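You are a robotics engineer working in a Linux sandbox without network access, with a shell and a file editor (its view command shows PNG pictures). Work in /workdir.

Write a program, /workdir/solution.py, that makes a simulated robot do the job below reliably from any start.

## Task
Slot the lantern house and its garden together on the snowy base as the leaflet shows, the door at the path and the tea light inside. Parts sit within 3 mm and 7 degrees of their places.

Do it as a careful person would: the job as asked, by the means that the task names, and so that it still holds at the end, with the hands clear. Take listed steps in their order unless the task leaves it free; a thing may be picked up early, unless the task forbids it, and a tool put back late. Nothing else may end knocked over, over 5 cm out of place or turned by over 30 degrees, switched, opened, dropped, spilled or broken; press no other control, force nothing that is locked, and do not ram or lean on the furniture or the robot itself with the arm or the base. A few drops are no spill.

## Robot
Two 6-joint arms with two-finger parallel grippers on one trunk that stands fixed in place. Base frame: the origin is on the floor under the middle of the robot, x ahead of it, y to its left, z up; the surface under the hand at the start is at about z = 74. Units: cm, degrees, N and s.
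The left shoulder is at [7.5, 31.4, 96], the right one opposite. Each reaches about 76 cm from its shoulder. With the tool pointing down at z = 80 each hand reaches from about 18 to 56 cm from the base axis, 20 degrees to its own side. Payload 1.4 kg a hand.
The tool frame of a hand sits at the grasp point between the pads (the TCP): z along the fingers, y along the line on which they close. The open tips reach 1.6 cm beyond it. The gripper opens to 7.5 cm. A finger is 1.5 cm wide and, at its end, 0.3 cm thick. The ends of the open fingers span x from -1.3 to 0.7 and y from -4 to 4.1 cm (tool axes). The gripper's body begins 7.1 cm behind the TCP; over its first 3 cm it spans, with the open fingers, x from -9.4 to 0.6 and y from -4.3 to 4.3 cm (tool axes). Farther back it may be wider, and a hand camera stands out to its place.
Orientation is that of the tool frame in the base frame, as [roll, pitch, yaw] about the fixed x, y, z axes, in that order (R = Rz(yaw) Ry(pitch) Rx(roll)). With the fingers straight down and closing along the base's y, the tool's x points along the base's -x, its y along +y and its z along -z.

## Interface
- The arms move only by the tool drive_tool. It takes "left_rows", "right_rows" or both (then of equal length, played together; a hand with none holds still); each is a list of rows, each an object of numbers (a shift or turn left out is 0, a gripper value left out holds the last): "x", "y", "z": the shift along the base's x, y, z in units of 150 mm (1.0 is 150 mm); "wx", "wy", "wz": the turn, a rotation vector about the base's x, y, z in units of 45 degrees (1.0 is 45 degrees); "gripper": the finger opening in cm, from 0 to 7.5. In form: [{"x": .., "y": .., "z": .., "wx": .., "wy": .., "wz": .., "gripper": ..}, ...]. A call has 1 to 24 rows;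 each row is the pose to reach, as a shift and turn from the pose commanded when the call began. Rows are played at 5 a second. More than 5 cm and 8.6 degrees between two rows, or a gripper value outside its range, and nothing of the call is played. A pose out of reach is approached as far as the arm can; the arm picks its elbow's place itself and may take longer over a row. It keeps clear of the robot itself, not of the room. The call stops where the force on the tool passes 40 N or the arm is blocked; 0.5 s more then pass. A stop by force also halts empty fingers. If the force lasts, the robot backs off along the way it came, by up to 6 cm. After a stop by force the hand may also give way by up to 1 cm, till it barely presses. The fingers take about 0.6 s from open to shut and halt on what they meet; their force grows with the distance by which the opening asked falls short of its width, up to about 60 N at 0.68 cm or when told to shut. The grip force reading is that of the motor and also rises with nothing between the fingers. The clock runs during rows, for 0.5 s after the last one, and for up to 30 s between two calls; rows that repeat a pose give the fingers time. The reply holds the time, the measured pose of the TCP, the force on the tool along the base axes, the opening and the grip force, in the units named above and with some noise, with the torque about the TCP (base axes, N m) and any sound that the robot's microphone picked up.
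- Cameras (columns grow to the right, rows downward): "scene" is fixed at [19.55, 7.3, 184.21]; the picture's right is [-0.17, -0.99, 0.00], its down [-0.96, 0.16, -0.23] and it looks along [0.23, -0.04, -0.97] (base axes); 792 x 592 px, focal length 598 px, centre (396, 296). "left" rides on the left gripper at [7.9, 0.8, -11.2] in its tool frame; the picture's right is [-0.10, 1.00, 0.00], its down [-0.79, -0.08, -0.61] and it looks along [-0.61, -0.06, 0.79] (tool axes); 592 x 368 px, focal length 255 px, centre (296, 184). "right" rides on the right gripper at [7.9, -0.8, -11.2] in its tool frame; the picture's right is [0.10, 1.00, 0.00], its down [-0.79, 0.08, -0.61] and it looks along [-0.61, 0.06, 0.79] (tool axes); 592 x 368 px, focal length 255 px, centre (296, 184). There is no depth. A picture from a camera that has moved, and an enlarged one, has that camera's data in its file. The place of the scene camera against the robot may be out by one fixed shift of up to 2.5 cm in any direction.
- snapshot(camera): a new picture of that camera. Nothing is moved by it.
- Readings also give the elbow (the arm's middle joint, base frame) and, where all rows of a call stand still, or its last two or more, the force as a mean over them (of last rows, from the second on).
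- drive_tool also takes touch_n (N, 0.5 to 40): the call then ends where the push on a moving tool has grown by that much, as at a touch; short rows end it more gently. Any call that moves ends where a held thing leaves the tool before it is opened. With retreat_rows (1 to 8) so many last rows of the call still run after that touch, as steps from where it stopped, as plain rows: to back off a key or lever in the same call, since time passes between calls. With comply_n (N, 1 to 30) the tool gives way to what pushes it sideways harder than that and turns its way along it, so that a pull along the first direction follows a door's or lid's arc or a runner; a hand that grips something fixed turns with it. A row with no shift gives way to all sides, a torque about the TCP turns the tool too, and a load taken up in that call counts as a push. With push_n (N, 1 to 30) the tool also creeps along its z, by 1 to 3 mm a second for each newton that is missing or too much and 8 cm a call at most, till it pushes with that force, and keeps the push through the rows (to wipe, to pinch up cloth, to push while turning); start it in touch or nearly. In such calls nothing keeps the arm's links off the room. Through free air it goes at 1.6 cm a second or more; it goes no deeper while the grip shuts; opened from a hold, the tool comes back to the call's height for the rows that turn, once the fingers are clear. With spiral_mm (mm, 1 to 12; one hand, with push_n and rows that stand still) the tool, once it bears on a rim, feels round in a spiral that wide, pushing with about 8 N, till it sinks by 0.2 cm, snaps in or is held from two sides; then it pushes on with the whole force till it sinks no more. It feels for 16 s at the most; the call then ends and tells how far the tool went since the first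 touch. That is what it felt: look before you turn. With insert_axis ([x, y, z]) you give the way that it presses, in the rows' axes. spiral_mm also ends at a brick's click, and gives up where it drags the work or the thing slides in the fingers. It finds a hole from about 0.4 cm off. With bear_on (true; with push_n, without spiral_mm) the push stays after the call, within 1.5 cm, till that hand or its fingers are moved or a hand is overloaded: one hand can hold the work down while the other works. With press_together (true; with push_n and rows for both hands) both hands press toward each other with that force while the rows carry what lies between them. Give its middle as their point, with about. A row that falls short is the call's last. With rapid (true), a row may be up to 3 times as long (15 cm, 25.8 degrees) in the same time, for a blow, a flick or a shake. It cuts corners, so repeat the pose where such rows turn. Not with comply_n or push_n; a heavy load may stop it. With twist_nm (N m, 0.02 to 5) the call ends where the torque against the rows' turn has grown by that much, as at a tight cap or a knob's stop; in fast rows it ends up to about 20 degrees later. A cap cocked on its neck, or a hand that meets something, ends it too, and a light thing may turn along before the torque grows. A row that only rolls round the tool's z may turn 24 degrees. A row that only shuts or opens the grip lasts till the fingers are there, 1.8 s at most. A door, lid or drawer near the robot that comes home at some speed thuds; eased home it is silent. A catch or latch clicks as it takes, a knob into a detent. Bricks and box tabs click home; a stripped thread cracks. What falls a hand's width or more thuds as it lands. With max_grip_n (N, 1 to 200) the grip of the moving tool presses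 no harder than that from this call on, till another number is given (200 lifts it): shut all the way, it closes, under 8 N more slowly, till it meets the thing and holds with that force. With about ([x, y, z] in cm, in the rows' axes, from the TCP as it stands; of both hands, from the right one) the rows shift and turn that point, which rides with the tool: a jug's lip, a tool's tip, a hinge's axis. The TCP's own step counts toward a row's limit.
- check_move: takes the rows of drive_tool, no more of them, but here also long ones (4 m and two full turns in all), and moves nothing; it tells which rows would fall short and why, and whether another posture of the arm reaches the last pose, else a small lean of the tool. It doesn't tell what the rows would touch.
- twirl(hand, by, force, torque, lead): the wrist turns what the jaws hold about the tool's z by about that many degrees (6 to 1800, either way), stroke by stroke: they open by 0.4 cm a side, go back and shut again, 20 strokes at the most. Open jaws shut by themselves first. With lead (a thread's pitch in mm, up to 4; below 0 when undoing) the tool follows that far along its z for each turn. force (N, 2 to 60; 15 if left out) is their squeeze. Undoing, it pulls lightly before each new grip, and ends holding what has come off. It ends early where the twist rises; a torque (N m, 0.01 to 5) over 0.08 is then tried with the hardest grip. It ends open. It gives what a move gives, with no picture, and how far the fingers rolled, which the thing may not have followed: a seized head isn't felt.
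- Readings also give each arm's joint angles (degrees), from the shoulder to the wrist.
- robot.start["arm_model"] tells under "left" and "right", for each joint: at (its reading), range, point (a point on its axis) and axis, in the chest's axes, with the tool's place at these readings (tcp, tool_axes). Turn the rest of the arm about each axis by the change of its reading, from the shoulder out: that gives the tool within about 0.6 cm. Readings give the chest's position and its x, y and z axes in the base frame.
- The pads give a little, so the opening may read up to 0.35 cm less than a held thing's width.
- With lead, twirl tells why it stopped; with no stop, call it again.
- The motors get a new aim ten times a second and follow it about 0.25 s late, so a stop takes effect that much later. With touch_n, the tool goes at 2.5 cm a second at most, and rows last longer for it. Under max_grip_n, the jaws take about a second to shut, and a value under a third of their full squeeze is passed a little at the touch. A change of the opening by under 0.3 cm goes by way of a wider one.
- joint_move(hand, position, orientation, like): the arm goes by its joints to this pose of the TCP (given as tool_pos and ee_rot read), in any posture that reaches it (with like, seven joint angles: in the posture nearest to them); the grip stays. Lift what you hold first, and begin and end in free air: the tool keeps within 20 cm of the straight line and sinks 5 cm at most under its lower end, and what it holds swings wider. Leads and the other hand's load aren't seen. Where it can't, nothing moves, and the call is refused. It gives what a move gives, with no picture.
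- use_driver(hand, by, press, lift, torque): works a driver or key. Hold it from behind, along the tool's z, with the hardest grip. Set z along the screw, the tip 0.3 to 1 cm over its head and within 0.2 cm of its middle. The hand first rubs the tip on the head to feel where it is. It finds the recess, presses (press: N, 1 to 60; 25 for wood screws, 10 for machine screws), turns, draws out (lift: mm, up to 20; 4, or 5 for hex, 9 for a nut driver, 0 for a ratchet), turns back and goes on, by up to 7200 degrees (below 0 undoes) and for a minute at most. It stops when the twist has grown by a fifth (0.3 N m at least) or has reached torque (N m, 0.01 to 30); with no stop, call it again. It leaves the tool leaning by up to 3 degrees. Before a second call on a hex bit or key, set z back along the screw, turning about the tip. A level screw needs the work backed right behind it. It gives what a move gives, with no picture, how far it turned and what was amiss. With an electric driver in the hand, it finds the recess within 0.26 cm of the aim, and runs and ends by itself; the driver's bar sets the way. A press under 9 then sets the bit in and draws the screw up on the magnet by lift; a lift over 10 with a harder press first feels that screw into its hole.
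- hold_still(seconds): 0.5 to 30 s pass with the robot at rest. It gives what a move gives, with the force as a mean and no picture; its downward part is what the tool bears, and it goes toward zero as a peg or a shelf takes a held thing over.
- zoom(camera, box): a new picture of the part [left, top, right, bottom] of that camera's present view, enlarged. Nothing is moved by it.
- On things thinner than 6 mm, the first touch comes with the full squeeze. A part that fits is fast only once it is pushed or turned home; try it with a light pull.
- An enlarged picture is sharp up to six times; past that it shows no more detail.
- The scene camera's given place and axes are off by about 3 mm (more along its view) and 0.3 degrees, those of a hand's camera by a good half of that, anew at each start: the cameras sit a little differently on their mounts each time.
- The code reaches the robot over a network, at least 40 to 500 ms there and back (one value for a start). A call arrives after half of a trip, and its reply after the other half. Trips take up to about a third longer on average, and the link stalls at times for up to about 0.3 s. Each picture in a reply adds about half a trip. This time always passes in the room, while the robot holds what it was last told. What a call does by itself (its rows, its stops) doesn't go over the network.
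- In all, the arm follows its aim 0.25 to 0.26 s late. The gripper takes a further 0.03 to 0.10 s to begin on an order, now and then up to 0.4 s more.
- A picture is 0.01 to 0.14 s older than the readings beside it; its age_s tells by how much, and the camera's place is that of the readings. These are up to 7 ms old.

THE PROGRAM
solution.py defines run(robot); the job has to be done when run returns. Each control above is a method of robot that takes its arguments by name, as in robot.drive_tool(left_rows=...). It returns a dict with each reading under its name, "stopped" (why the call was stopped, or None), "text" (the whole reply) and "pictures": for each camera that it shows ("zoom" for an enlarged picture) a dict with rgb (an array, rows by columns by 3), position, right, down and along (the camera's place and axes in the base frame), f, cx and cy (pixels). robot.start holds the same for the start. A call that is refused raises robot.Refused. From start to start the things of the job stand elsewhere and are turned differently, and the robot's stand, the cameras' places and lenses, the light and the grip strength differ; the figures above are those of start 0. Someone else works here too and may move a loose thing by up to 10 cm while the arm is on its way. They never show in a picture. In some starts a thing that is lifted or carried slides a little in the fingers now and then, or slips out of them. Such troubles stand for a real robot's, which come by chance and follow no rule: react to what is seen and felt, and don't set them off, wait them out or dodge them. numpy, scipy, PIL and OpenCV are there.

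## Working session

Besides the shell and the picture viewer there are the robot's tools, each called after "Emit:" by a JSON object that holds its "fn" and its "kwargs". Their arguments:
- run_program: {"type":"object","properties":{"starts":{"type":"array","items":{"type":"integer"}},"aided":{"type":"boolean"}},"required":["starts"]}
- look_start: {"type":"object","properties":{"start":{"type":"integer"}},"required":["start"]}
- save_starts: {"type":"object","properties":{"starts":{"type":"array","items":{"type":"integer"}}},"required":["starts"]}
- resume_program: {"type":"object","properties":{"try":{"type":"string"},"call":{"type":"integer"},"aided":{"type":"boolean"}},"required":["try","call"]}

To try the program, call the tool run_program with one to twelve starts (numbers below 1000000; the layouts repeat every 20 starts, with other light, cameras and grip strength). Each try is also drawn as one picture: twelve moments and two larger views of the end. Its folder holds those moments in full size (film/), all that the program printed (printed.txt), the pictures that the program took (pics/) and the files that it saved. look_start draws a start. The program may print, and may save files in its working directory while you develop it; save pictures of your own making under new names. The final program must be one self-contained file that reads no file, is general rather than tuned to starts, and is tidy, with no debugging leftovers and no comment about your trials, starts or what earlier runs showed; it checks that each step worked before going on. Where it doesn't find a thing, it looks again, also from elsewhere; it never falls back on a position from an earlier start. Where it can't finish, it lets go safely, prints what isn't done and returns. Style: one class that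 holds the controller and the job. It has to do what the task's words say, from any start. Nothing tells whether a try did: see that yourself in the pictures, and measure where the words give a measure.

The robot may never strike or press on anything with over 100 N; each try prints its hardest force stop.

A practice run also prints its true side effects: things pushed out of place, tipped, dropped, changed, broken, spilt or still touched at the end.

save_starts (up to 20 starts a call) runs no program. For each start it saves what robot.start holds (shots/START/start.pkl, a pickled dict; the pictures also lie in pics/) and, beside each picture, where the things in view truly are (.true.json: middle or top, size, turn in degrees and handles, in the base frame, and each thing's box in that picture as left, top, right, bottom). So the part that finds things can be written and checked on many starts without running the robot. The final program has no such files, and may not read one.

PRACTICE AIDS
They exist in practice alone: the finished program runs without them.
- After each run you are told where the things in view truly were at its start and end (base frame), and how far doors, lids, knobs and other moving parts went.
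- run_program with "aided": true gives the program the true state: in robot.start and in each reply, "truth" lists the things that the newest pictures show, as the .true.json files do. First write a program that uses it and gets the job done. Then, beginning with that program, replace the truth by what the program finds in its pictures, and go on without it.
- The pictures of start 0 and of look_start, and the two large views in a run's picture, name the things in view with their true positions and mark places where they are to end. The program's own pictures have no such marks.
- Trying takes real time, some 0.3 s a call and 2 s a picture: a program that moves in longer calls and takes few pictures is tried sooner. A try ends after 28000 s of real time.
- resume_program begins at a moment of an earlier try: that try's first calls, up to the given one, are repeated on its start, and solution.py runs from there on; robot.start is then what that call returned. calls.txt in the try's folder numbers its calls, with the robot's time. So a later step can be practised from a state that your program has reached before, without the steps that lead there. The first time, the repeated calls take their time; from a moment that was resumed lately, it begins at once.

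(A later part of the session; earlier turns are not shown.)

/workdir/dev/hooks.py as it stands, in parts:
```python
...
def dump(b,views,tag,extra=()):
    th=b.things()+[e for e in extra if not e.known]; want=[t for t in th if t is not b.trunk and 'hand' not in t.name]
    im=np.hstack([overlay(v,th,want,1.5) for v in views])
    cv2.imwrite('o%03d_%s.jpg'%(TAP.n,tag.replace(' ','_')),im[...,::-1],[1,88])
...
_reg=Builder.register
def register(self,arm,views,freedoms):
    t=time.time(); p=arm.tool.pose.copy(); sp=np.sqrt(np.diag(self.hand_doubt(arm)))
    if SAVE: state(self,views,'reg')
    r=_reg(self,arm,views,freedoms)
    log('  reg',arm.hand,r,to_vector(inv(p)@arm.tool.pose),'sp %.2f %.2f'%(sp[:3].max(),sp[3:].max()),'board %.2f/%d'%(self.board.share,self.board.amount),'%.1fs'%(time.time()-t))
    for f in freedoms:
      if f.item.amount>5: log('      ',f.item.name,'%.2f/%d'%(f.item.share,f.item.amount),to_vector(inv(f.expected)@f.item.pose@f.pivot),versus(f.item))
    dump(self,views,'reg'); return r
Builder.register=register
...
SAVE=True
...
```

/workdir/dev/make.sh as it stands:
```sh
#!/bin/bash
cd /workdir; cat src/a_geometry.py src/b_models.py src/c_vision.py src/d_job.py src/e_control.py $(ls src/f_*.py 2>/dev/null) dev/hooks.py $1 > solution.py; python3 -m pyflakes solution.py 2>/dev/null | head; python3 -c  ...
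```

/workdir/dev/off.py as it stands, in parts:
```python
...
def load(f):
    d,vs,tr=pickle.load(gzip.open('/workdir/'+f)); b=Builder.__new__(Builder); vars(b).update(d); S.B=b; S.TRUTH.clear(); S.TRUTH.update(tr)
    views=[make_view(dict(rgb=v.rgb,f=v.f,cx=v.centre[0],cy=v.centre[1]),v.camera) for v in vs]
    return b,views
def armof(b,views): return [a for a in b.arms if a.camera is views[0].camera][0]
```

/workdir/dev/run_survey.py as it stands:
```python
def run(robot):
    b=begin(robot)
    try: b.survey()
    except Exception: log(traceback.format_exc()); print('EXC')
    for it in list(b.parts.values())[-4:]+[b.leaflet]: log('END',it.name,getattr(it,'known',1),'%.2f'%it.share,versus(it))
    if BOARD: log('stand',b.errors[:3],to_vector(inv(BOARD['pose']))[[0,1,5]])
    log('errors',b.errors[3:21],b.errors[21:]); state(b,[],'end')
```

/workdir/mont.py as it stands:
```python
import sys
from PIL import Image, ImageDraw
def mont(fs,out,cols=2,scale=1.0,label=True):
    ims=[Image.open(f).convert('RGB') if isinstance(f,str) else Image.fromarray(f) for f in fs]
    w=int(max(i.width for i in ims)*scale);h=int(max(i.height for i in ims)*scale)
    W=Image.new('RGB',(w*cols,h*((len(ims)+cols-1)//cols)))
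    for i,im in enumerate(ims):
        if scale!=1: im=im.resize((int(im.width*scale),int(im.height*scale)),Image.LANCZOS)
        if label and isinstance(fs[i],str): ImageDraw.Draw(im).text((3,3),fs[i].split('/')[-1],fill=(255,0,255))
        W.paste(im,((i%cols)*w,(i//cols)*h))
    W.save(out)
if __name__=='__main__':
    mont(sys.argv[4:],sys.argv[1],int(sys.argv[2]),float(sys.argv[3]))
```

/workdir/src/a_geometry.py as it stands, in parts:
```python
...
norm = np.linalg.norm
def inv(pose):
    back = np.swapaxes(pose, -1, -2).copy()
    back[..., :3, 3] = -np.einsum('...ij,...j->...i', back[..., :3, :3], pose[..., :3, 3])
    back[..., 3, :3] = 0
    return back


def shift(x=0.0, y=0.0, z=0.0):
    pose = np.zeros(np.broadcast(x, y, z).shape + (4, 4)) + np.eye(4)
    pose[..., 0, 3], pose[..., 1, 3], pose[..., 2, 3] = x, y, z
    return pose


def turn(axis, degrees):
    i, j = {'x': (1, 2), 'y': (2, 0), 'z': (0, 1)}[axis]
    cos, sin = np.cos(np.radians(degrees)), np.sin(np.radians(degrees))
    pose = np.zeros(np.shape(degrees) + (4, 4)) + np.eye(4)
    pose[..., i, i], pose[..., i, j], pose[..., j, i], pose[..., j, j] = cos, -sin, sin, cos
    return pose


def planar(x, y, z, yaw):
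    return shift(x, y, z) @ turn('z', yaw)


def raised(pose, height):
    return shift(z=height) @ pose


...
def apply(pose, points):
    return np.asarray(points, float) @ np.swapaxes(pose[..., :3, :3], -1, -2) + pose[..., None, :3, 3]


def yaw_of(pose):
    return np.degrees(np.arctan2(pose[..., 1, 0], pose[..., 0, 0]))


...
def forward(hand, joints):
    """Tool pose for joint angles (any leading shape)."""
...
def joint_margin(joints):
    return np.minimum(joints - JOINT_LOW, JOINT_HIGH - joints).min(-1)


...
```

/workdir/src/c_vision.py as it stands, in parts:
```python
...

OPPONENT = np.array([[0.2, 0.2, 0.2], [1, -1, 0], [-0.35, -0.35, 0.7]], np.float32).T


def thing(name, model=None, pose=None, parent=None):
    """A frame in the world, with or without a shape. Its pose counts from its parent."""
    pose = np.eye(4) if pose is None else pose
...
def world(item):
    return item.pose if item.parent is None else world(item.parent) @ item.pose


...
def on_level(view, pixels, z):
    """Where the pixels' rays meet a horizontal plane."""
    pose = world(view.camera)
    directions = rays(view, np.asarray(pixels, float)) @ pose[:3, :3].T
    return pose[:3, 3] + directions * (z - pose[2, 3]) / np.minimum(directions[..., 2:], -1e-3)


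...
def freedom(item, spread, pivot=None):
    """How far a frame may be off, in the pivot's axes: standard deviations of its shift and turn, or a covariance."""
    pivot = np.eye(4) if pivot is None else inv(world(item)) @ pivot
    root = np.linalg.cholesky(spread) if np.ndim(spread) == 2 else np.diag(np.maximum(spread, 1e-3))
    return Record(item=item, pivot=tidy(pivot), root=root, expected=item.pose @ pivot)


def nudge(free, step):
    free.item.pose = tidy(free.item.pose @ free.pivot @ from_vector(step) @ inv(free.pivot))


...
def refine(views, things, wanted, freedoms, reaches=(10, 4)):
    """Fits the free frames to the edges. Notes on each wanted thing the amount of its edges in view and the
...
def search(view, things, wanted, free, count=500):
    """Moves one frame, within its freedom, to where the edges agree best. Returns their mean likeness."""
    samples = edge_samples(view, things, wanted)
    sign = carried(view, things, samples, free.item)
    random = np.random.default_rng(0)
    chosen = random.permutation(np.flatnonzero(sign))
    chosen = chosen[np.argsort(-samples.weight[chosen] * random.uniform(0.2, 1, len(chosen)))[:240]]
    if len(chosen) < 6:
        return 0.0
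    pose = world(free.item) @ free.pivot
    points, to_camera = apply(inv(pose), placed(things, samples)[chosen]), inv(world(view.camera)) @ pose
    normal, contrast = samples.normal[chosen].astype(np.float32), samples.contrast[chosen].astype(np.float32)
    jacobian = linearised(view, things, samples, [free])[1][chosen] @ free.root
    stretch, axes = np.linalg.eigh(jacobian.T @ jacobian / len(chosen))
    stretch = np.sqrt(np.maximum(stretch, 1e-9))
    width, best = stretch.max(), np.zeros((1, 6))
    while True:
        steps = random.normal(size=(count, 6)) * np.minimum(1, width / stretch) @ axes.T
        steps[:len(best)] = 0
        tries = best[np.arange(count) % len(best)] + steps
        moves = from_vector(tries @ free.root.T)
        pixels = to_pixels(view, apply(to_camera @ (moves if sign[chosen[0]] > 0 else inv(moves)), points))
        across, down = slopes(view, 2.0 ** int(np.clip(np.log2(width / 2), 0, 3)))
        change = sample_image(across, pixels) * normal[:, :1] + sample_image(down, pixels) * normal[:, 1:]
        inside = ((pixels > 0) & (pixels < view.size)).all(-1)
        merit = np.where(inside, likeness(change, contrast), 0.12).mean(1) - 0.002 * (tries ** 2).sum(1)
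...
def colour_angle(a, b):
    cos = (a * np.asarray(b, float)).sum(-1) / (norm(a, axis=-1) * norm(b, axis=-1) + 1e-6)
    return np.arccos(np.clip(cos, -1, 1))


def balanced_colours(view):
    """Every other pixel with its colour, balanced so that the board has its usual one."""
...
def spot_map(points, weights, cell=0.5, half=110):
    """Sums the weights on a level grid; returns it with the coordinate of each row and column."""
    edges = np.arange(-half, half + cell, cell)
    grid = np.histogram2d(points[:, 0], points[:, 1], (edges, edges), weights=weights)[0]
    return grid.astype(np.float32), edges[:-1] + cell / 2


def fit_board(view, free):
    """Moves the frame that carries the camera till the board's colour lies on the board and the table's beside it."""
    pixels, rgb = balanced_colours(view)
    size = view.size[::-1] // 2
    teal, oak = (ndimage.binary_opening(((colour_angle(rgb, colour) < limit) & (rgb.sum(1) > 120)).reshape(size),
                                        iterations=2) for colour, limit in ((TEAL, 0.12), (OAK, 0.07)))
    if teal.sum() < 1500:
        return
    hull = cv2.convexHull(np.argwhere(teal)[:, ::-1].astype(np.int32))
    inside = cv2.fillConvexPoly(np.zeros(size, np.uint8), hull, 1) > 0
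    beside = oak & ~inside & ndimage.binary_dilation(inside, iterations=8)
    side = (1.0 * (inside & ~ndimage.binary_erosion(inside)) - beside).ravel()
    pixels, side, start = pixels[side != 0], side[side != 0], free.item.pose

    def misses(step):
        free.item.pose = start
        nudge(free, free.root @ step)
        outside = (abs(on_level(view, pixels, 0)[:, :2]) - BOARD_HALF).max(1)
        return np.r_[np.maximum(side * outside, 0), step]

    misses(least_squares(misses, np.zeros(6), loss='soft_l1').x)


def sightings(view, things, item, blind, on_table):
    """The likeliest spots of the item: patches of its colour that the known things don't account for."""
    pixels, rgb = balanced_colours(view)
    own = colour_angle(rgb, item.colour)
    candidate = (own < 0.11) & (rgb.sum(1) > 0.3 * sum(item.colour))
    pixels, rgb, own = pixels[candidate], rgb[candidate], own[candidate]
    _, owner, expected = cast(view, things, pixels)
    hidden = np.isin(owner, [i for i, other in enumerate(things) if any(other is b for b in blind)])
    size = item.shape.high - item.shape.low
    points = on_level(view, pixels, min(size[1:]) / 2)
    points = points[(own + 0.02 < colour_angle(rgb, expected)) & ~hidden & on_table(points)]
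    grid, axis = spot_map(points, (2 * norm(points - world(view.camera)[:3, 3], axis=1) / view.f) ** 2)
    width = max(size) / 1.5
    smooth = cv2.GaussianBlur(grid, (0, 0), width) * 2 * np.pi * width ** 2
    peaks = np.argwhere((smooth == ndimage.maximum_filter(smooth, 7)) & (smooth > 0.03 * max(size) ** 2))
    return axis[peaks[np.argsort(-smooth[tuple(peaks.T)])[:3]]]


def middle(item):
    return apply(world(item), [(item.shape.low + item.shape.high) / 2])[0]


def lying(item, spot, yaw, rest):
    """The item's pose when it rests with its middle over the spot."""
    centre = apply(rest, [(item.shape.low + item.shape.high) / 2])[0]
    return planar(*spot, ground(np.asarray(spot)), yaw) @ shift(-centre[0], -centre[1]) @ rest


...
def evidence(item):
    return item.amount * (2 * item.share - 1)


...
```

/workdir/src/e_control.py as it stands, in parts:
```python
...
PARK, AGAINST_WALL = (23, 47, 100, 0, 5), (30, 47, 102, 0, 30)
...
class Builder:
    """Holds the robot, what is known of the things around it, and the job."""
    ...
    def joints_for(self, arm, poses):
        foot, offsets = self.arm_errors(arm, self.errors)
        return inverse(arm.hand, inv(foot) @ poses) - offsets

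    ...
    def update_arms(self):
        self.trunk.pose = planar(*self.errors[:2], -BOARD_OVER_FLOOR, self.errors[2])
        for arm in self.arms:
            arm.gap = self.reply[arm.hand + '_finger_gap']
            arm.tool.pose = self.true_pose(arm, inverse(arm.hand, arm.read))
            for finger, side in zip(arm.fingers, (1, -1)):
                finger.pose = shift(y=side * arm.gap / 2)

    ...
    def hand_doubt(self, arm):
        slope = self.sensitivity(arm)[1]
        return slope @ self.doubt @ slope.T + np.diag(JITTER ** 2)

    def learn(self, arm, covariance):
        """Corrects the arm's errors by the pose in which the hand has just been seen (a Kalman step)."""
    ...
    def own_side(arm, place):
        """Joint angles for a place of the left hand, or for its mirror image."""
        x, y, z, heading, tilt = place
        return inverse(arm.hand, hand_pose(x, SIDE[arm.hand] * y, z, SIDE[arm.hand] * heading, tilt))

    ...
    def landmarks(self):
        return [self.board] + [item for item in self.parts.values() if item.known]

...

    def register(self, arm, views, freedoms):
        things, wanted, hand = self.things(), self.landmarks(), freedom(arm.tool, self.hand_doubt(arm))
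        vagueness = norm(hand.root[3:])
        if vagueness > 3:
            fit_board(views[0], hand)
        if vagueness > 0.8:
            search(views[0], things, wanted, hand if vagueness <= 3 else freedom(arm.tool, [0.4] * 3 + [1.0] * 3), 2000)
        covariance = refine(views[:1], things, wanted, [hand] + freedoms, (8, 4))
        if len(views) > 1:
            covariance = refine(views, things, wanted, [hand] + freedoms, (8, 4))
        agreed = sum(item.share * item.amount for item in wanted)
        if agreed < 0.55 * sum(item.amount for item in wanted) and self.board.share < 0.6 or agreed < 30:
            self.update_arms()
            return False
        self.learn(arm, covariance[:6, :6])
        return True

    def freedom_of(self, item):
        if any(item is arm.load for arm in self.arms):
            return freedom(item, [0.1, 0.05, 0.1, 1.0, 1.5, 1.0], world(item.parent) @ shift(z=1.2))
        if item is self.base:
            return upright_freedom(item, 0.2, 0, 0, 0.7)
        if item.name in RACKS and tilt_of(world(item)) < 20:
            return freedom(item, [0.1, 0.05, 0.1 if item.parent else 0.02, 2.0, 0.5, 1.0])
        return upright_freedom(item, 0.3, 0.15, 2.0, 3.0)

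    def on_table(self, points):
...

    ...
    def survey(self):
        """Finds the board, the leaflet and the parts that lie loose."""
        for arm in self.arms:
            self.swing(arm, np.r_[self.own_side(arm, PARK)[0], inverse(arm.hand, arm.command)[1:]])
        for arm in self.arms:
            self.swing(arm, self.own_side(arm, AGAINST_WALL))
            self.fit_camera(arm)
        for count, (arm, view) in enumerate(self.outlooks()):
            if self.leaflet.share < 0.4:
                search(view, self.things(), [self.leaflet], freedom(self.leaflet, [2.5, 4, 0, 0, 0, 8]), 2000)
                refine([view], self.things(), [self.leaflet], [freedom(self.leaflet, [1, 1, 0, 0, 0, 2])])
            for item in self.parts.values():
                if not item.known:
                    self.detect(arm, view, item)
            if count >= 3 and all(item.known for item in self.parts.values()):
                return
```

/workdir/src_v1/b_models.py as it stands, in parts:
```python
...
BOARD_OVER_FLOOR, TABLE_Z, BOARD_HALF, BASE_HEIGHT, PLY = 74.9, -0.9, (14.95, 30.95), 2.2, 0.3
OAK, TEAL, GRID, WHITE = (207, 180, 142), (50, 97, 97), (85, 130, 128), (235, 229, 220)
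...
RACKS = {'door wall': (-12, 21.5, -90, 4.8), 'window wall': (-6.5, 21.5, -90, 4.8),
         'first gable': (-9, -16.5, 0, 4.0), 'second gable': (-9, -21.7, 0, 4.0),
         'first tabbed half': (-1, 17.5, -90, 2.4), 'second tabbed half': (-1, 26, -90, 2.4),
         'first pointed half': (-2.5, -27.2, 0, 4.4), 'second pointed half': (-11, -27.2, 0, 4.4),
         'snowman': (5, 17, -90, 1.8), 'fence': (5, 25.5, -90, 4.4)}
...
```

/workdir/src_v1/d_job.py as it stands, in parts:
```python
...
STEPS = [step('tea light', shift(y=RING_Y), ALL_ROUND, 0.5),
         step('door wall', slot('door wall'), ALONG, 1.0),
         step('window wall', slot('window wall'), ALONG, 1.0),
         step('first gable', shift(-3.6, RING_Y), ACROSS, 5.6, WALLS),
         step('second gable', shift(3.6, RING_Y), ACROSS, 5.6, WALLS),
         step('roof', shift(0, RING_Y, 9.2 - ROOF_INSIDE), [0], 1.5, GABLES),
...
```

View /tmp/m.png

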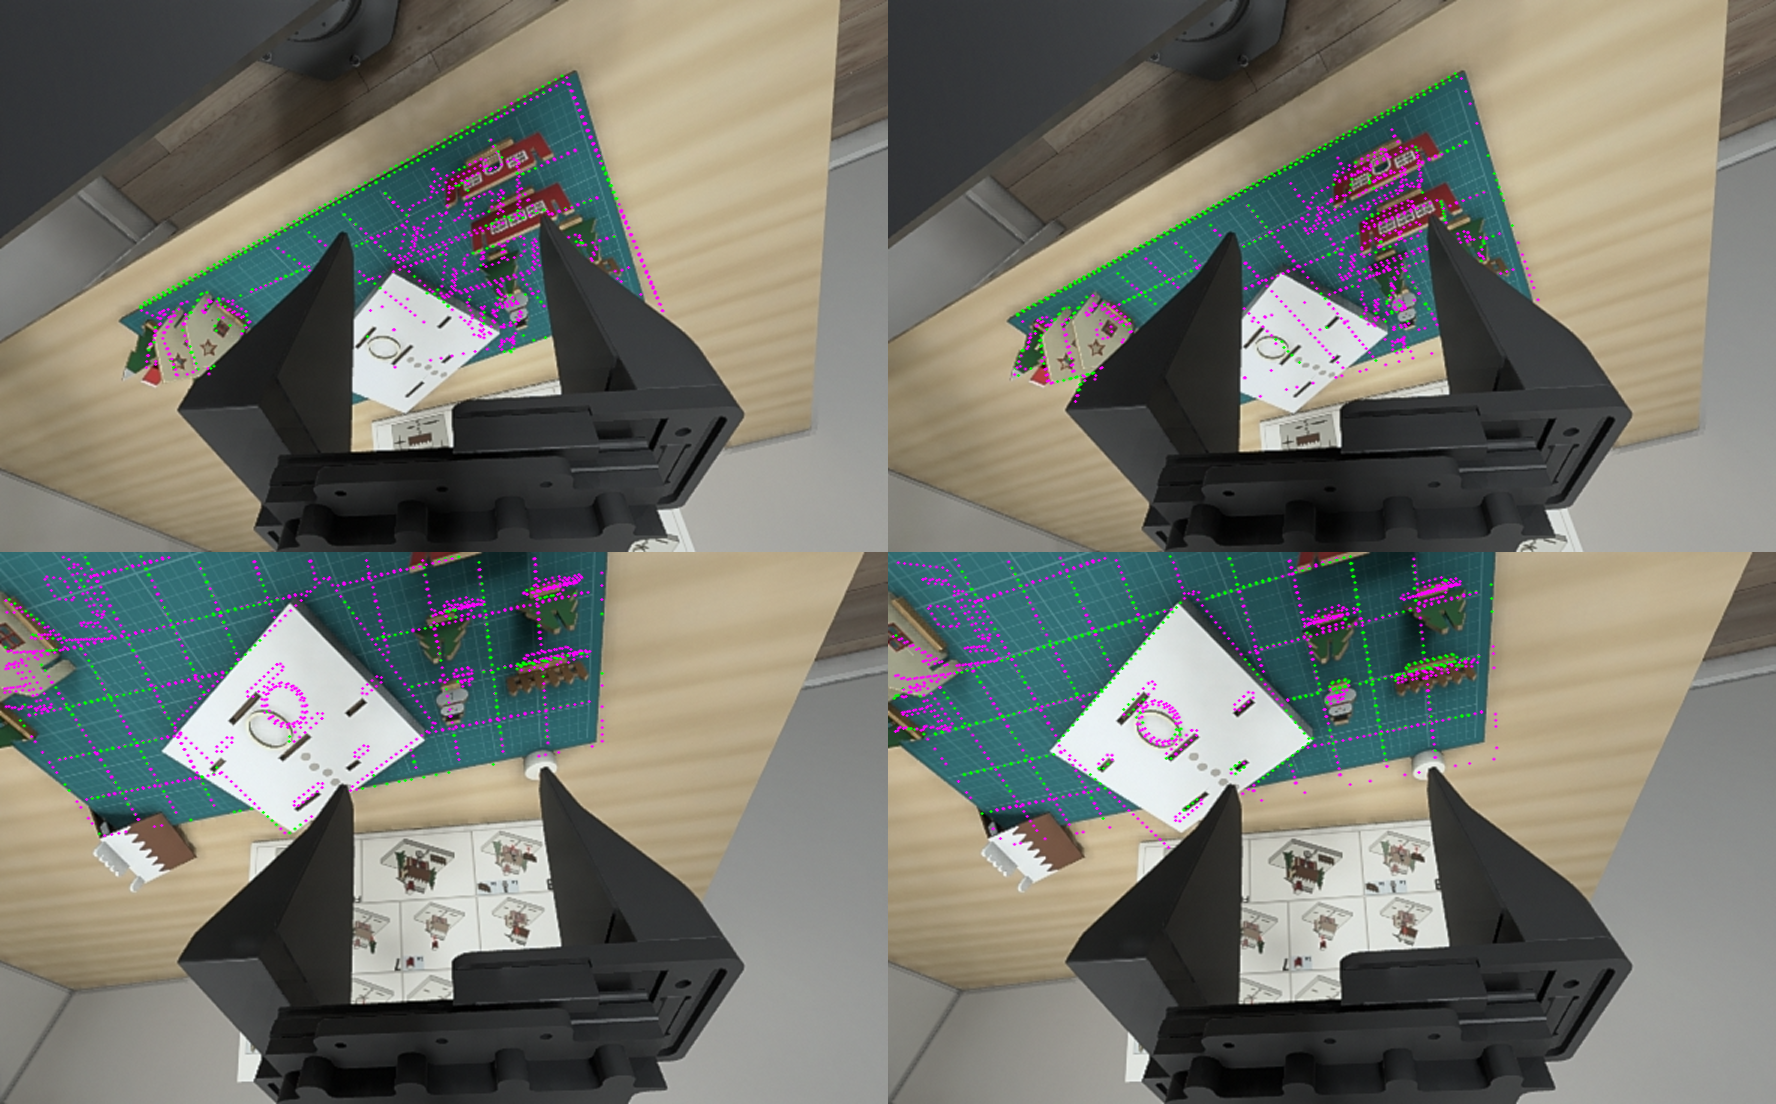

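```bash
cd /workdir; python3 - <<'E'
s=open('src/c_vision.py').read()
s=s.replace("    random = np.random.default_rng(0)\n","")
s=s.replace("random.permutation","RANDOM.permutation").replace("random.uniform","RANDOM.uniform").replace("random.normal","RANDOM.normal")
s=s.replace("np.float32).T\n\n\ndef thing","np.float32).T\nRANDOM = np.random.default_rng(0)\n\n\ndef thing")
a=s.index("    points = points[(own + 0.02"); b=s.index("def middle")
s=s[:a]+'''    points = points[(own + 0.02 < colour_angle(rgb, expected)) & ~hidden]
    grid, axis = spot_map(points, (2 * norm(points - world(view.camera)[:3, 3], axis=1) / view.f) ** 2)
    width = max(size) / 1.5
    patch = (cv2.GaussianBlur(grid, (0, 0), width) - cv2.GaussianBlur(grid, (0, 0), 2 * width)) * 2 * np.pi * width ** 2
    peaks = np.argwhere((patch == ndimage.maximum_filter(patch, 7)) & (patch > 0.02 * max(size) ** 2))
    spots = axis[peaks[np.argsort(-patch[tuple(peaks.T)])]]
    return spots[on_table(np.c_[spots, np.zeros(len(spots))])][:3]


'''+s[b:]
s=s.replace("(rgb.sum(1) > 0.3 * sum(item.colour))","(rgb.sum(1) > 0.4 * sum(item.colour))")
open('src/c_vision.py','w').write(s)
s=open('src/e_control.py').read()
a=s.index("    def register"); b=s.index("    def freedom_of")
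s=s[:a]+'''    def register(self, arm, views, freedoms):
        """Fits the hand and the free things to the views. Returns whether the hand's pose was found."""
        things, wanted, doubt = self.things(), self.landmarks(), self.hand_doubt(arm)
        hand, vagueness = freedom(arm.tool, doubt), np.sqrt(np.trace(doubt[3:, 3:]))
        if vagueness > 3:
            fit_board(views[0], hand)
        starts = [(free.item, free.item.pose) for free in [hand] + freedoms]
        for attempt in range(6 if vagueness > 3 else 3):
            if attempt or vagueness > 0.8:
                spread = np.linalg.inv(np.linalg.inv(doubt * 4 ** attempt) + np.diag(np.repeat([1.5, 2.5], 3) ** -2))
                search(views[0], things, wanted, freedom(arm.tool, spread), 3000)
            if len(views) > 1:
                refine(views[:1], things, wanted, [hand] + freedoms, (8, 4))
            covariance = refine(views, things, wanted, [hand] + freedoms, (8, 4))
            agreed, amount = np.sum([(item.share * item.amount, item.amount) for item in wanted], 0)
            if agreed > 30 and (agreed > 0.62 * amount or evidence(self.board) > 0.4 * max(self.board.amount, 100)):
                self.learn(arm, covariance[:6, :6])
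                return True
            for item, pose in starts:
                item.pose = pose
        self.update_arms()
        return False

'''+s[b:]
s=s.replace("if self.leaflet.share < 0.4:","if evidence(self.leaflet) < 8:")
open('src/e_control.py','w').write(s)
s=open('dev/hooks.py').read()
s=s.replace("'board %.2f/%d'%(self.board.share,self.board.amount)","'board %.2f/%d all %.2f'%(self.board.share,self.board.amount,sum(i.share*i.amount for i in self.landmarks())/sum(i.amount for i in self.landmarks()))")
s=s.replace("    dump(self,views,'reg'); return r","    if SAVE: dump(self,views,'reg')\n    return r")
open('dev/hooks.py','w').write(s)
E
dev/make.sh dev/run_survey.py; python3 - <<'E'
from dev.off import *
import glob
for f in ['runs/009_start14/s025_reg.pk']+['runs/009_start%d/s014_reg.pk'%i for i in (0,2,3,7,12,14)]:
    b,v=load(f); b.register(armof(b,v),v,[])
for f in ['runs/008_start3/s009_reg.pk','runs/008_start7/s009_reg.pk','runs/008_start12/s009_reg.pk']:
    b,v=load(f); b.errors[:3]=-45,0,0; b.doubt[:3,:3]=np.diag([400,400,100]); b.update_arms()
    b.register(armof(b,v),v,[]); print(b.errors[:3])
for d,true in ((0,(16,25.3)),(3,(16.4,17.2)),(7,(11.8,22.7)),(12,(12.8,15)),(14,(16.5,24.7)),(2,(9.8,21.2))):
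    out=[]
    for f in sorted(glob.glob('/workdir/runs/009_start%d/s*_reg.pk'%d)):
        b,v=load(f[9:]); S.LOG=open('/dev/null','w')
        if not b.register(armof(b,v),v,[]): continue
        it=b.parts['tea light']; it.known=False; others=b.things(); blind=[o for o in others if not any(o is m for m in b.landmarks())]
        out.append(norm(sightings(v[0],others,it,blind,b.on_table)-true,axis=1).round())
    print(d,*out)
E
```

```text
   6 c0   reg left True [ 1.76  0.52 -0.27 -0.18  1.27 -4.  ] sp 3.06 4.04 board 0.88/612 all 0.84 5.7s
   8 c0   reg left True [ -1.   -12.98  -0.03  -1.23  -1.02  -1.65] sp 20.80 10.31 board 0.83/431 all 0.84 1.9s
  10 c0   reg left True [-5.87 -0.41 -0.03 -1.19 -4.05  4.35] sp 20.81 10.31 board 0.78/551 all 0.81 2.1s
  12 c0   reg left True [-13.1   -1.57  -0.05   2.03   5.08  -0.56] sp 20.81 10.31 board 0.63/667 all 0.67 1.9s
  13 c0   reg left True [-10.16  -8.53   0.03  -0.53   0.28   2.1 ] sp 20.80 10.31 board 0.76/661 all 0.78 1.7s
  15 c0   reg left True [-6.53 -2.69 -0.01  0.25  2.81 -3.95] sp 20.80 10.31 board 0.77/580 all 0.81 1.6s
  23 c0   reg left False [0. 0. 0. 0. 0. 0.] sp 20.80 10.31 board 0.59/361 all 0.41 8.6s
  32 c0   reg left False [0. 0. 0. 0. 0. 0.] sp 20.67 9.41 board 0.31/414 all 0.19 8.4s
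[-45.   0.   0.]
  40 c0   reg left False [-0. -0.  0.  0.  0.  0.] sp 20.67 9.41 board 0.22/380 all 0.21 8.3s
[-45.   0.   0.]
  50 c0   reg left False [-0. -0.  0.  0.  0.  0.] sp 20.67 9.40 board 0.26/387 all 0.20 9.6s
[-45.   0.   0.]
0 [ 2. 68. 71.] [45. 43. 43.] [ 2. 16. 25.] [ 2. 22. 22.]
3 [57. 61. 26.] [40. 44. 47.] [40.  2. 53.] [ 1. 33. 44.]
7 [77. 55. 70.] [62. 26. 26.] [ 1. 65. 56.] [ 0. 28. 19.]
12 [63. 54. 48.] [40. 31. 33.] [ 1. 40. 44.] [ 1. 33. 40.]
14 [73. 57. 60.] [40. 41. 32.] [54.  2. 38.] [ 2. 52. 24.] [ 2. 39. 37.] [46. 30. 26.]
2 [48. 66. 61.] [63. 32. 54.] [ 1. 56. 47.] [ 1. 29. 28.]
```

```bash
cd /workdir; python3 - <<'E'
from dev.off import *
from mont import mont
ims=[]
for f in ['runs/009_start14/s014_reg.pk','runs/008_start3/s009_reg.pk']:
    b,v=load(f); arm=armof(b,v); view=v[0]
    pixels, rgb = balanced_colours(view)
    size = view.size[::-1] // 2
    teal, oak = (ndimage.binary_opening(((colour_angle(rgb, colour) < limit) & (rgb.sum(1) > 120)).reshape(size), iterations=2) for colour, limit in ((TEAL, 0.12), (OAK, 0.07)))
    im=rgb.reshape(*size,3).clip(0,255).astype(np.uint8); ims.append(im.copy()); im[teal]=(0,0,255); im[oak]=(255,255,0); ims.append(im)
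mont(ims,'/tmp/m.png',2,2)
E
```

```text
(no output)
```

View /tmp/m.png

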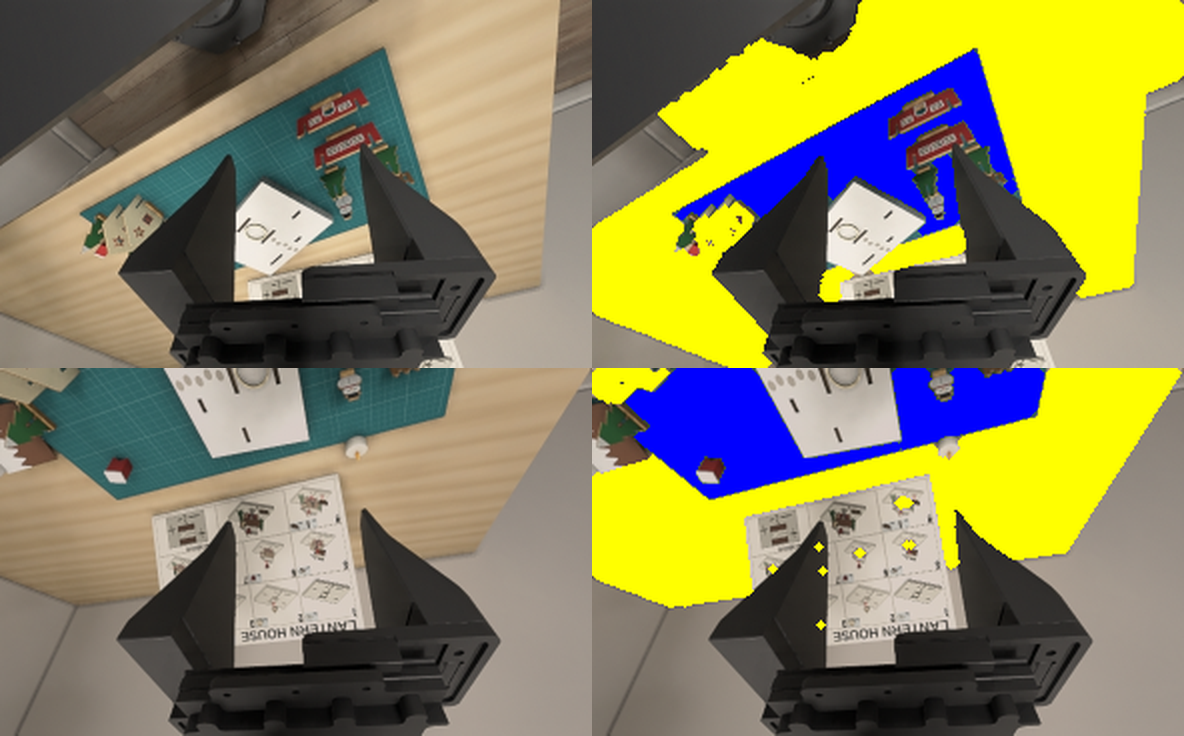

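```bash
cd /workdir; python3 - <<'E'
s=open('src/c_vision.py').read()
a=s.index("    beside = oak & ~inside"); b=s.index("def sightings")
s=s[:a]+'''    outline = inside & ~ndimage.binary_erosion(inside)
    on_edge = ndimage.binary_dilation(teal) & ndimage.binary_dilation(oak & ~inside, iterations=4)
    pixels, on_edge, start = pixels[outline.ravel()], on_edge[outline], free.item.pose

    def misses(step):
        free.item.pose = start
        nudge(free, free.root @ step)
        outside = (abs(on_level(view, pixels, 0)[:, :2]) - BOARD_HALF).max(1)
        return np.r_[np.where(on_edge, outside, np.maximum(outside, 0)), 0.3 * step]

    rough = least_squares(misses, np.zeros(6), loss='soft_l1').x
    misses(least_squares(misses, rough, loss='cauchy', f_scale=0.4).x)


'''+s[b:]
open('src/c_vision.py','w').write(s)
E
dev/make.sh dev/run_survey.py; python3 - <<'E'
from dev.off import *
import glob
for f in ['runs/009_start14/s025_reg.pk']+['runs/009_start%d/s014_reg.pk'%i for i in (0,2,3,7,12,14)]:
    b,v=load(f); b.register(armof(b,v),v,[])
for f in ['runs/008_start3/s009_reg.pk','runs/008_start7/s009_reg.pk','runs/008_start12/s009_reg.pk']:
    b,v=load(f); b.errors[:3]=-45,0,0; b.doubt[:3,:3]=np.diag([400,400,100]); b.update_arms()
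    b.register(armof(b,v),v,[])
E
```

```text
   2 c0   reg left True [ 1.8   0.5  -0.26 -0.19  1.17 -4.  ] sp 3.06 4.04 board 0.90/606 all 0.87 1.6s
   3 c0   reg left True [ -1.02 -12.97  -0.03  -1.23  -0.97  -1.65] sp 20.80 10.31 board 0.83/435 all 0.85 1.5s
   5 c0   reg left True [-5.88 -0.41 -0.03 -1.19 -4.05  4.35] sp 20.81 10.31 board 0.78/557 all 0.80 1.6s
   7 c0   reg left True [-13.1   -1.57  -0.06   2.02   5.09  -0.57] sp 20.81 10.31 board 0.62/676 all 0.66 1.7s
   8 c0   reg left True [-10.15  -8.53   0.03  -0.53   0.27   2.1 ] sp 20.80 10.31 board 0.76/670 all 0.78 1.5s
   9 c0   reg left True [-6.54 -2.69 -0.02  0.24  2.83 -3.95] sp 20.80 10.31 board 0.78/579 all 0.81 1.3s
  11 c0   reg left True [-1.2  -1.44  0.03  0.07  0.99 -2.25] sp 20.80 10.31 board 0.80/420 all 0.82 1.2s
  19 c0   reg left False [0. 0. 0. 0. 0. 0.] sp 20.67 9.41 board 0.36/193 all 0.36 7.8s
  26 c0   reg left False [-0. -0.  0.  0.  0.  0.] sp 20.67 9.41 board 0.25/196 all 0.25 7.1s
  33 c0   reg left False [-0. -0.  0.  0.  0.  0.] sp 20.67 9.40 board 0.27/546 all 0.25 6.9s
```

```bash
cd /workdir; cat > dev/sim.py <<'E'
from dev.off import *
import json,glob
def truths(i):
    out={}
    for f in glob.glob('/workdir/shots/%d/pics/*.true.json'%i):
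        d=json.load(open(f)); d=d if isinstance(d,list) else d.get('things',d)
        for t in d: out[(t['name'],tuple(np.round(t['centre'],0)))]=t
    return list(out.values())
class R:
    Refused=Exception
def setup(i):
    r=R(); r.start=pickle.load(open('/workdir/shots/%d/start.pkl'%i,'rb')); tr=truths(i); b=Builder(r)
    A=[];Bp=[]
    for t in tr:
        for k,n in (('door wall','door wall'),('window wall','window wall'),('snowman','snowman'),('picket fence','fence')):
            if t['name']==k: A.append(RACKS[n][:2]); Bp.append(t['centre'][:2]); yaw=t['yaw']+90
    g=[t for t in tr if t['name']=='gable wall']
    if len(g)==2: A.append((-9,-19.1)); Bp.append(np.mean([t['centre'][:2] for t in g],0)); yaw=g[0]['yaw']
    bd=[t for t in tr if 'board' in t['name']]
    if A: T=turn('z',yaw); P=shift(*(np.mean(Bp,0)-apply(T,[np.r_[np.mean(A,0),0]])[0,:2]),74.9)@T
    else: P=planar(*bd[0]['centre'][:2],74.9,bd[0]['yaw']+90); yaw=bd[0]['yaw']+90
    st=inv(P); b.errors[:3]=st[0,3],st[1,3],yaw_of(st); b.update_arms(); b.boardpose=P
    for n,k in (('base','snowy base'),('tea light','battery tea light'),('roof','folded roof'),('chimney','chimney')):
        L=[t for t in tr if t['name']==k]; it=b.parts[n]
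        if not L: continue
        t=L[0]; c=apply(st,[t['centre']])[0]; rest=it.rests[0]
        if n=='chimney' and t['tilt']>45: rest=it.rests[1]
        it.pose=lying(it,c[:2],t['yaw']-yaw,rest); it.known=True
    L=[t for t in tr if 'leaflet' in t['name']]
    if L: b.leaflet.pose=st@planar(*L[0]['centre'][:2],74,L[0]['yaw']+90)@shift(-9.6)
    else: b.leaflet.pose=shift(22,0,TABLE_Z)
    for a in b.arms: a.command=a.read=forward(a.hand,b.own_side(a,PARK)); a.parked=True
    b.update_arms(); return b
E
cat > /tmp/feas.py <<'E'
import sys; sys.path.insert(0,'/workdir')
from dev.sim import *
def rc(b,arm,poses,rise):
    j=b.joints_for(arm,np.stack([poses,raised(poses,rise)])); m=np.minimum(joint_margin(j),j[...,2]-30).min(0)
    return np.where(m>3,10/np.maximum(m,3),1e3)
def costs(b,bases):
    out=[]
    for st in STEPS:
        it=b.parts[st.name]; on=bases if st.on=='base' else bases@STEPS[5].seats[0]
        g=it.grasps; best=np.full(len(bases),1e3); seats=st.seats[:1] if st.name=='tea light' else st.seats
        for arm in b.arms:
            pick=rc(b,arm,world(it)@g.poses,4)+g.cost if it.known and st.name in RACKS else g.cost
            ok=np.flatnonzero((pick<1e3)&(g.cost<3))
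            if len(ok): best=np.minimum(best,(rc(b,arm,on[:,None,None]@seats[:,None]@g.poses[ok],st.entry+1)+pick[ok]).min((1,2)))
        out.append(best)
    return np.array(out).T
for i in range(20):
    b=setup(i); f=lambda c:' '.join('%3.1f'%x if x<100 else ' - ' for x in c)
    G=np.array([planar(x,y,2.2,yaw) for x in (-8,-5,-2,1,4) for y in (-6,-3,0,3) for yaw in range(0,360,20)])
    C=costs(b,G); k=np.minimum(C,20).sum(1).argmin()
    s='%2d B(%2.0f,%2.0f) '%(i,*b.boardpose[:2,3])
    if b.base.known: s+='(%3.0f %3.0f %4.0f) '%(*b.base.pose[:2,3],yaw_of(b.base.pose))+f(costs(b,b.base.pose[None])[0])
    print(s,'| (%2.0f %2.0f %4.0f)'%(*G[k][:2,3],yaw_of(G[k])),f(C[k]))
E
python3 /tmp/feas.py
```

```text
 0 B(50,12) (  6   1 -102) 1.0  -   -  1.6 1.8  -  1.9  -  3.0  -  2.4 1.0 0.8 | (-8 -6  140) 0.3 0.6 0.6 1.0 0.9 0.5 0.5 1.1 0.7 1.0 1.3 0.9 0.9
 1 B(45, 3) (  3  -3  178) 0.4 1.1 1.7 2.1 1.2 0.8 0.8 2.6 0.7  -  1.1 1.0 1.2 | (-8 -3  140) 0.3 0.7 0.6 0.7 0.7 0.5 0.5 1.0 0.6 0.7 0.9 0.8 0.8
 2 B(40, 3) (  2  -1   45) 0.3 0.9 0.6 1.2 3.2 0.6 0.8 0.6 0.8 0.9  -  2.0 1.7 | (-8  0  140) 0.2 0.8 0.6 0.7 0.8 0.4 0.4 0.7 0.5 0.7 1.0 0.8 0.6
 3 B(34, 8) ( -0   3   -5) 0.2 2.0 0.9 0.8 1.2 0.4 0.4 0.6 0.7 1.2 2.8 0.6 0.5 | (-8 -6 -160) 0.2 1.8 0.9 0.8 0.7 0.4 0.4 0.7 0.6 1.0 0.9 0.6 0.5
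 4 B(48, 8) ( -4   2   95) 0.3 0.7 0.6 1.1 1.9 0.5 0.5 0.8 0.7 1.0  -  1.0 1.1 | (-8 -3  140) 0.3 0.7 0.7 0.9 0.9 0.5 0.5 1.0 0.6 0.9 1.1 0.8 0.8
 5 B(50, 7) (  1  -1  -19) 0.5 1.1 1.0 2.4  -  0.8 1.2 0.7 2.0 2.2  -  1.6 0.9 | (-8 -3  140) 0.3 0.7 0.7 0.9 0.9 0.5 0.5 1.1 0.7 0.9 1.1 1.0 1.0
 6 B(42, 8) ( -2   2    4) 0.2 0.8 0.6 0.9 1.4 0.4 0.5 0.5 0.7 1.2 2.8 0.7 0.6 | (-8 -6  140) 0.3 0.8 0.7 0.7 0.7 0.5 0.5 0.8 0.6 0.7 0.9 0.7 0.6
 7 B(40,12) (  6   1   96) 0.3 0.9 0.6 0.9 0.9 0.5 0.6 0.8 0.6 1.2 1.2 0.8 1.1 | (-8 -6  160) 0.2 0.8 0.6 0.8 0.7 0.4 0.4 0.7 0.5 0.8 0.9 0.5 0.6
 8 B(44,17) ( -1   0  -90) 0.3 0.6 0.7 0.8 1.0 0.6 0.7 0.7 0.7 1.6 1.0 0.6 0.6 | (-8  0  100) 0.2 0.5 0.5 0.7 0.8 0.4 0.4 0.6 0.6 1.0 0.9 0.6 0.7
 9 B(53, 9) (  9   1   87) 1.3  -  2.9 2.4  -   -  2.1  -   -   -   -   -   -  | (-8 -3  120) 0.3 0.7 0.7 1.0 1.2 0.6 0.6 1.3 0.8 1.0 1.8 2.5 1.9
10 B(39,12) ( -4   0   18) 0.2 0.9 0.6 0.7 0.9 0.4 0.4 0.6 0.6 1.1 1.2 0.6 0.5 | (-8 -6  160) 0.2 0.9 0.7 0.8 0.7 0.4 0.4 0.7 0.5 0.8 0.9 0.6 0.5
11 B(41,13) ( -8  -3 -172) 0.2 0.8 0.6 0.8 0.9 0.4 0.5 0.7 0.5 1.9 0.9 0.6 0.5 | (-8 -3   60) 0.2 0.7 0.6 0.8 0.9 0.4 0.4 0.5 0.6 0.9 1.3 0.6 0.6
12 B(39, 5) ( -3  -5  177) 0.3 0.9 0.7 0.9 0.8 0.5 0.5 1.0 0.6 1.1 1.1 0.7 0.6 | (-8 -3  160) 0.2 0.8 0.6 0.7 0.8 0.4 0.5 0.7 0.5 0.8 1.1 0.6 0.6
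13 B(50, 2) (  3  -2  135) 0.8 1.6 1.3 1.6 1.6 1.4 1.3 2.7 0.8 1.6 1.9  -  2.8 | (-8  3  140) 0.3 0.6 0.6 1.0 1.0 0.5 0.5 1.1 0.7 0.9 1.2 1.0 1.0
14 B(44, 2) (  6  -0  115) 0.6 1.3 1.0 1.4 1.8 1.1 0.9 2.0 0.8 1.1  -  2.1 2.7 | (-8  0  140) 0.3 0.7 0.6 0.8 0.8 0.5 0.5 1.0 0.6 0.8 1.0 0.8 0.7
15 B(40, 7) ( -1   0  -90) 0.3 0.9 0.8 1.0 1.2 0.5 0.6 0.6 0.7  -  1.0 0.6 0.5 | (-8 -3  140) 0.2 0.9 0.6 0.7 0.8 0.4 0.4 0.7 0.5 0.7 1.1 0.7 0.6
16 B(44, 7) ( -5  -1 -175) 0.3 0.7 0.7 1.2 1.0 0.5 0.6 1.0 0.6 2.7 1.0 0.7 0.7 | (-8 -6  140) 0.3 0.7 0.7 0.8 0.7 0.5 0.5 1.0 0.6 0.8 0.9 0.7 0.7
17 B(53,12) ( -1  -3   91) 0.4 1.2 0.8 1.4 1.9 1.0 1.1 1.5 1.1 1.5 3.2  -  7.0 | (-8 -6  120) 0.3 0.7 0.7 1.1 1.3 0.6 0.6 1.3 0.8 1.0 2.1  -  2.5
18 B(50, 2) ( -1   0  -90) 0.8 1.1 2.6 2.4 1.7 1.8 1.9 1.2 1.9  -  1.1 1.1 0.8 | (-8  3  140) 0.3 0.6 0.6 1.0 1.0 0.5 0.5 1.1 0.7 0.9 1.2 1.0 1.0
19 B(34, 7) (  3  -2  -16) 0.3 1.8 0.9 0.9 1.4 0.4 0.5 0.6 0.9 1.2 2.6 0.7 0.5 | (-8 -6 -160) 0.2 1.7 0.9 0.8 0.7 0.4 0.4 0.7 0.6 1.0 0.9 0.7 0.5
```

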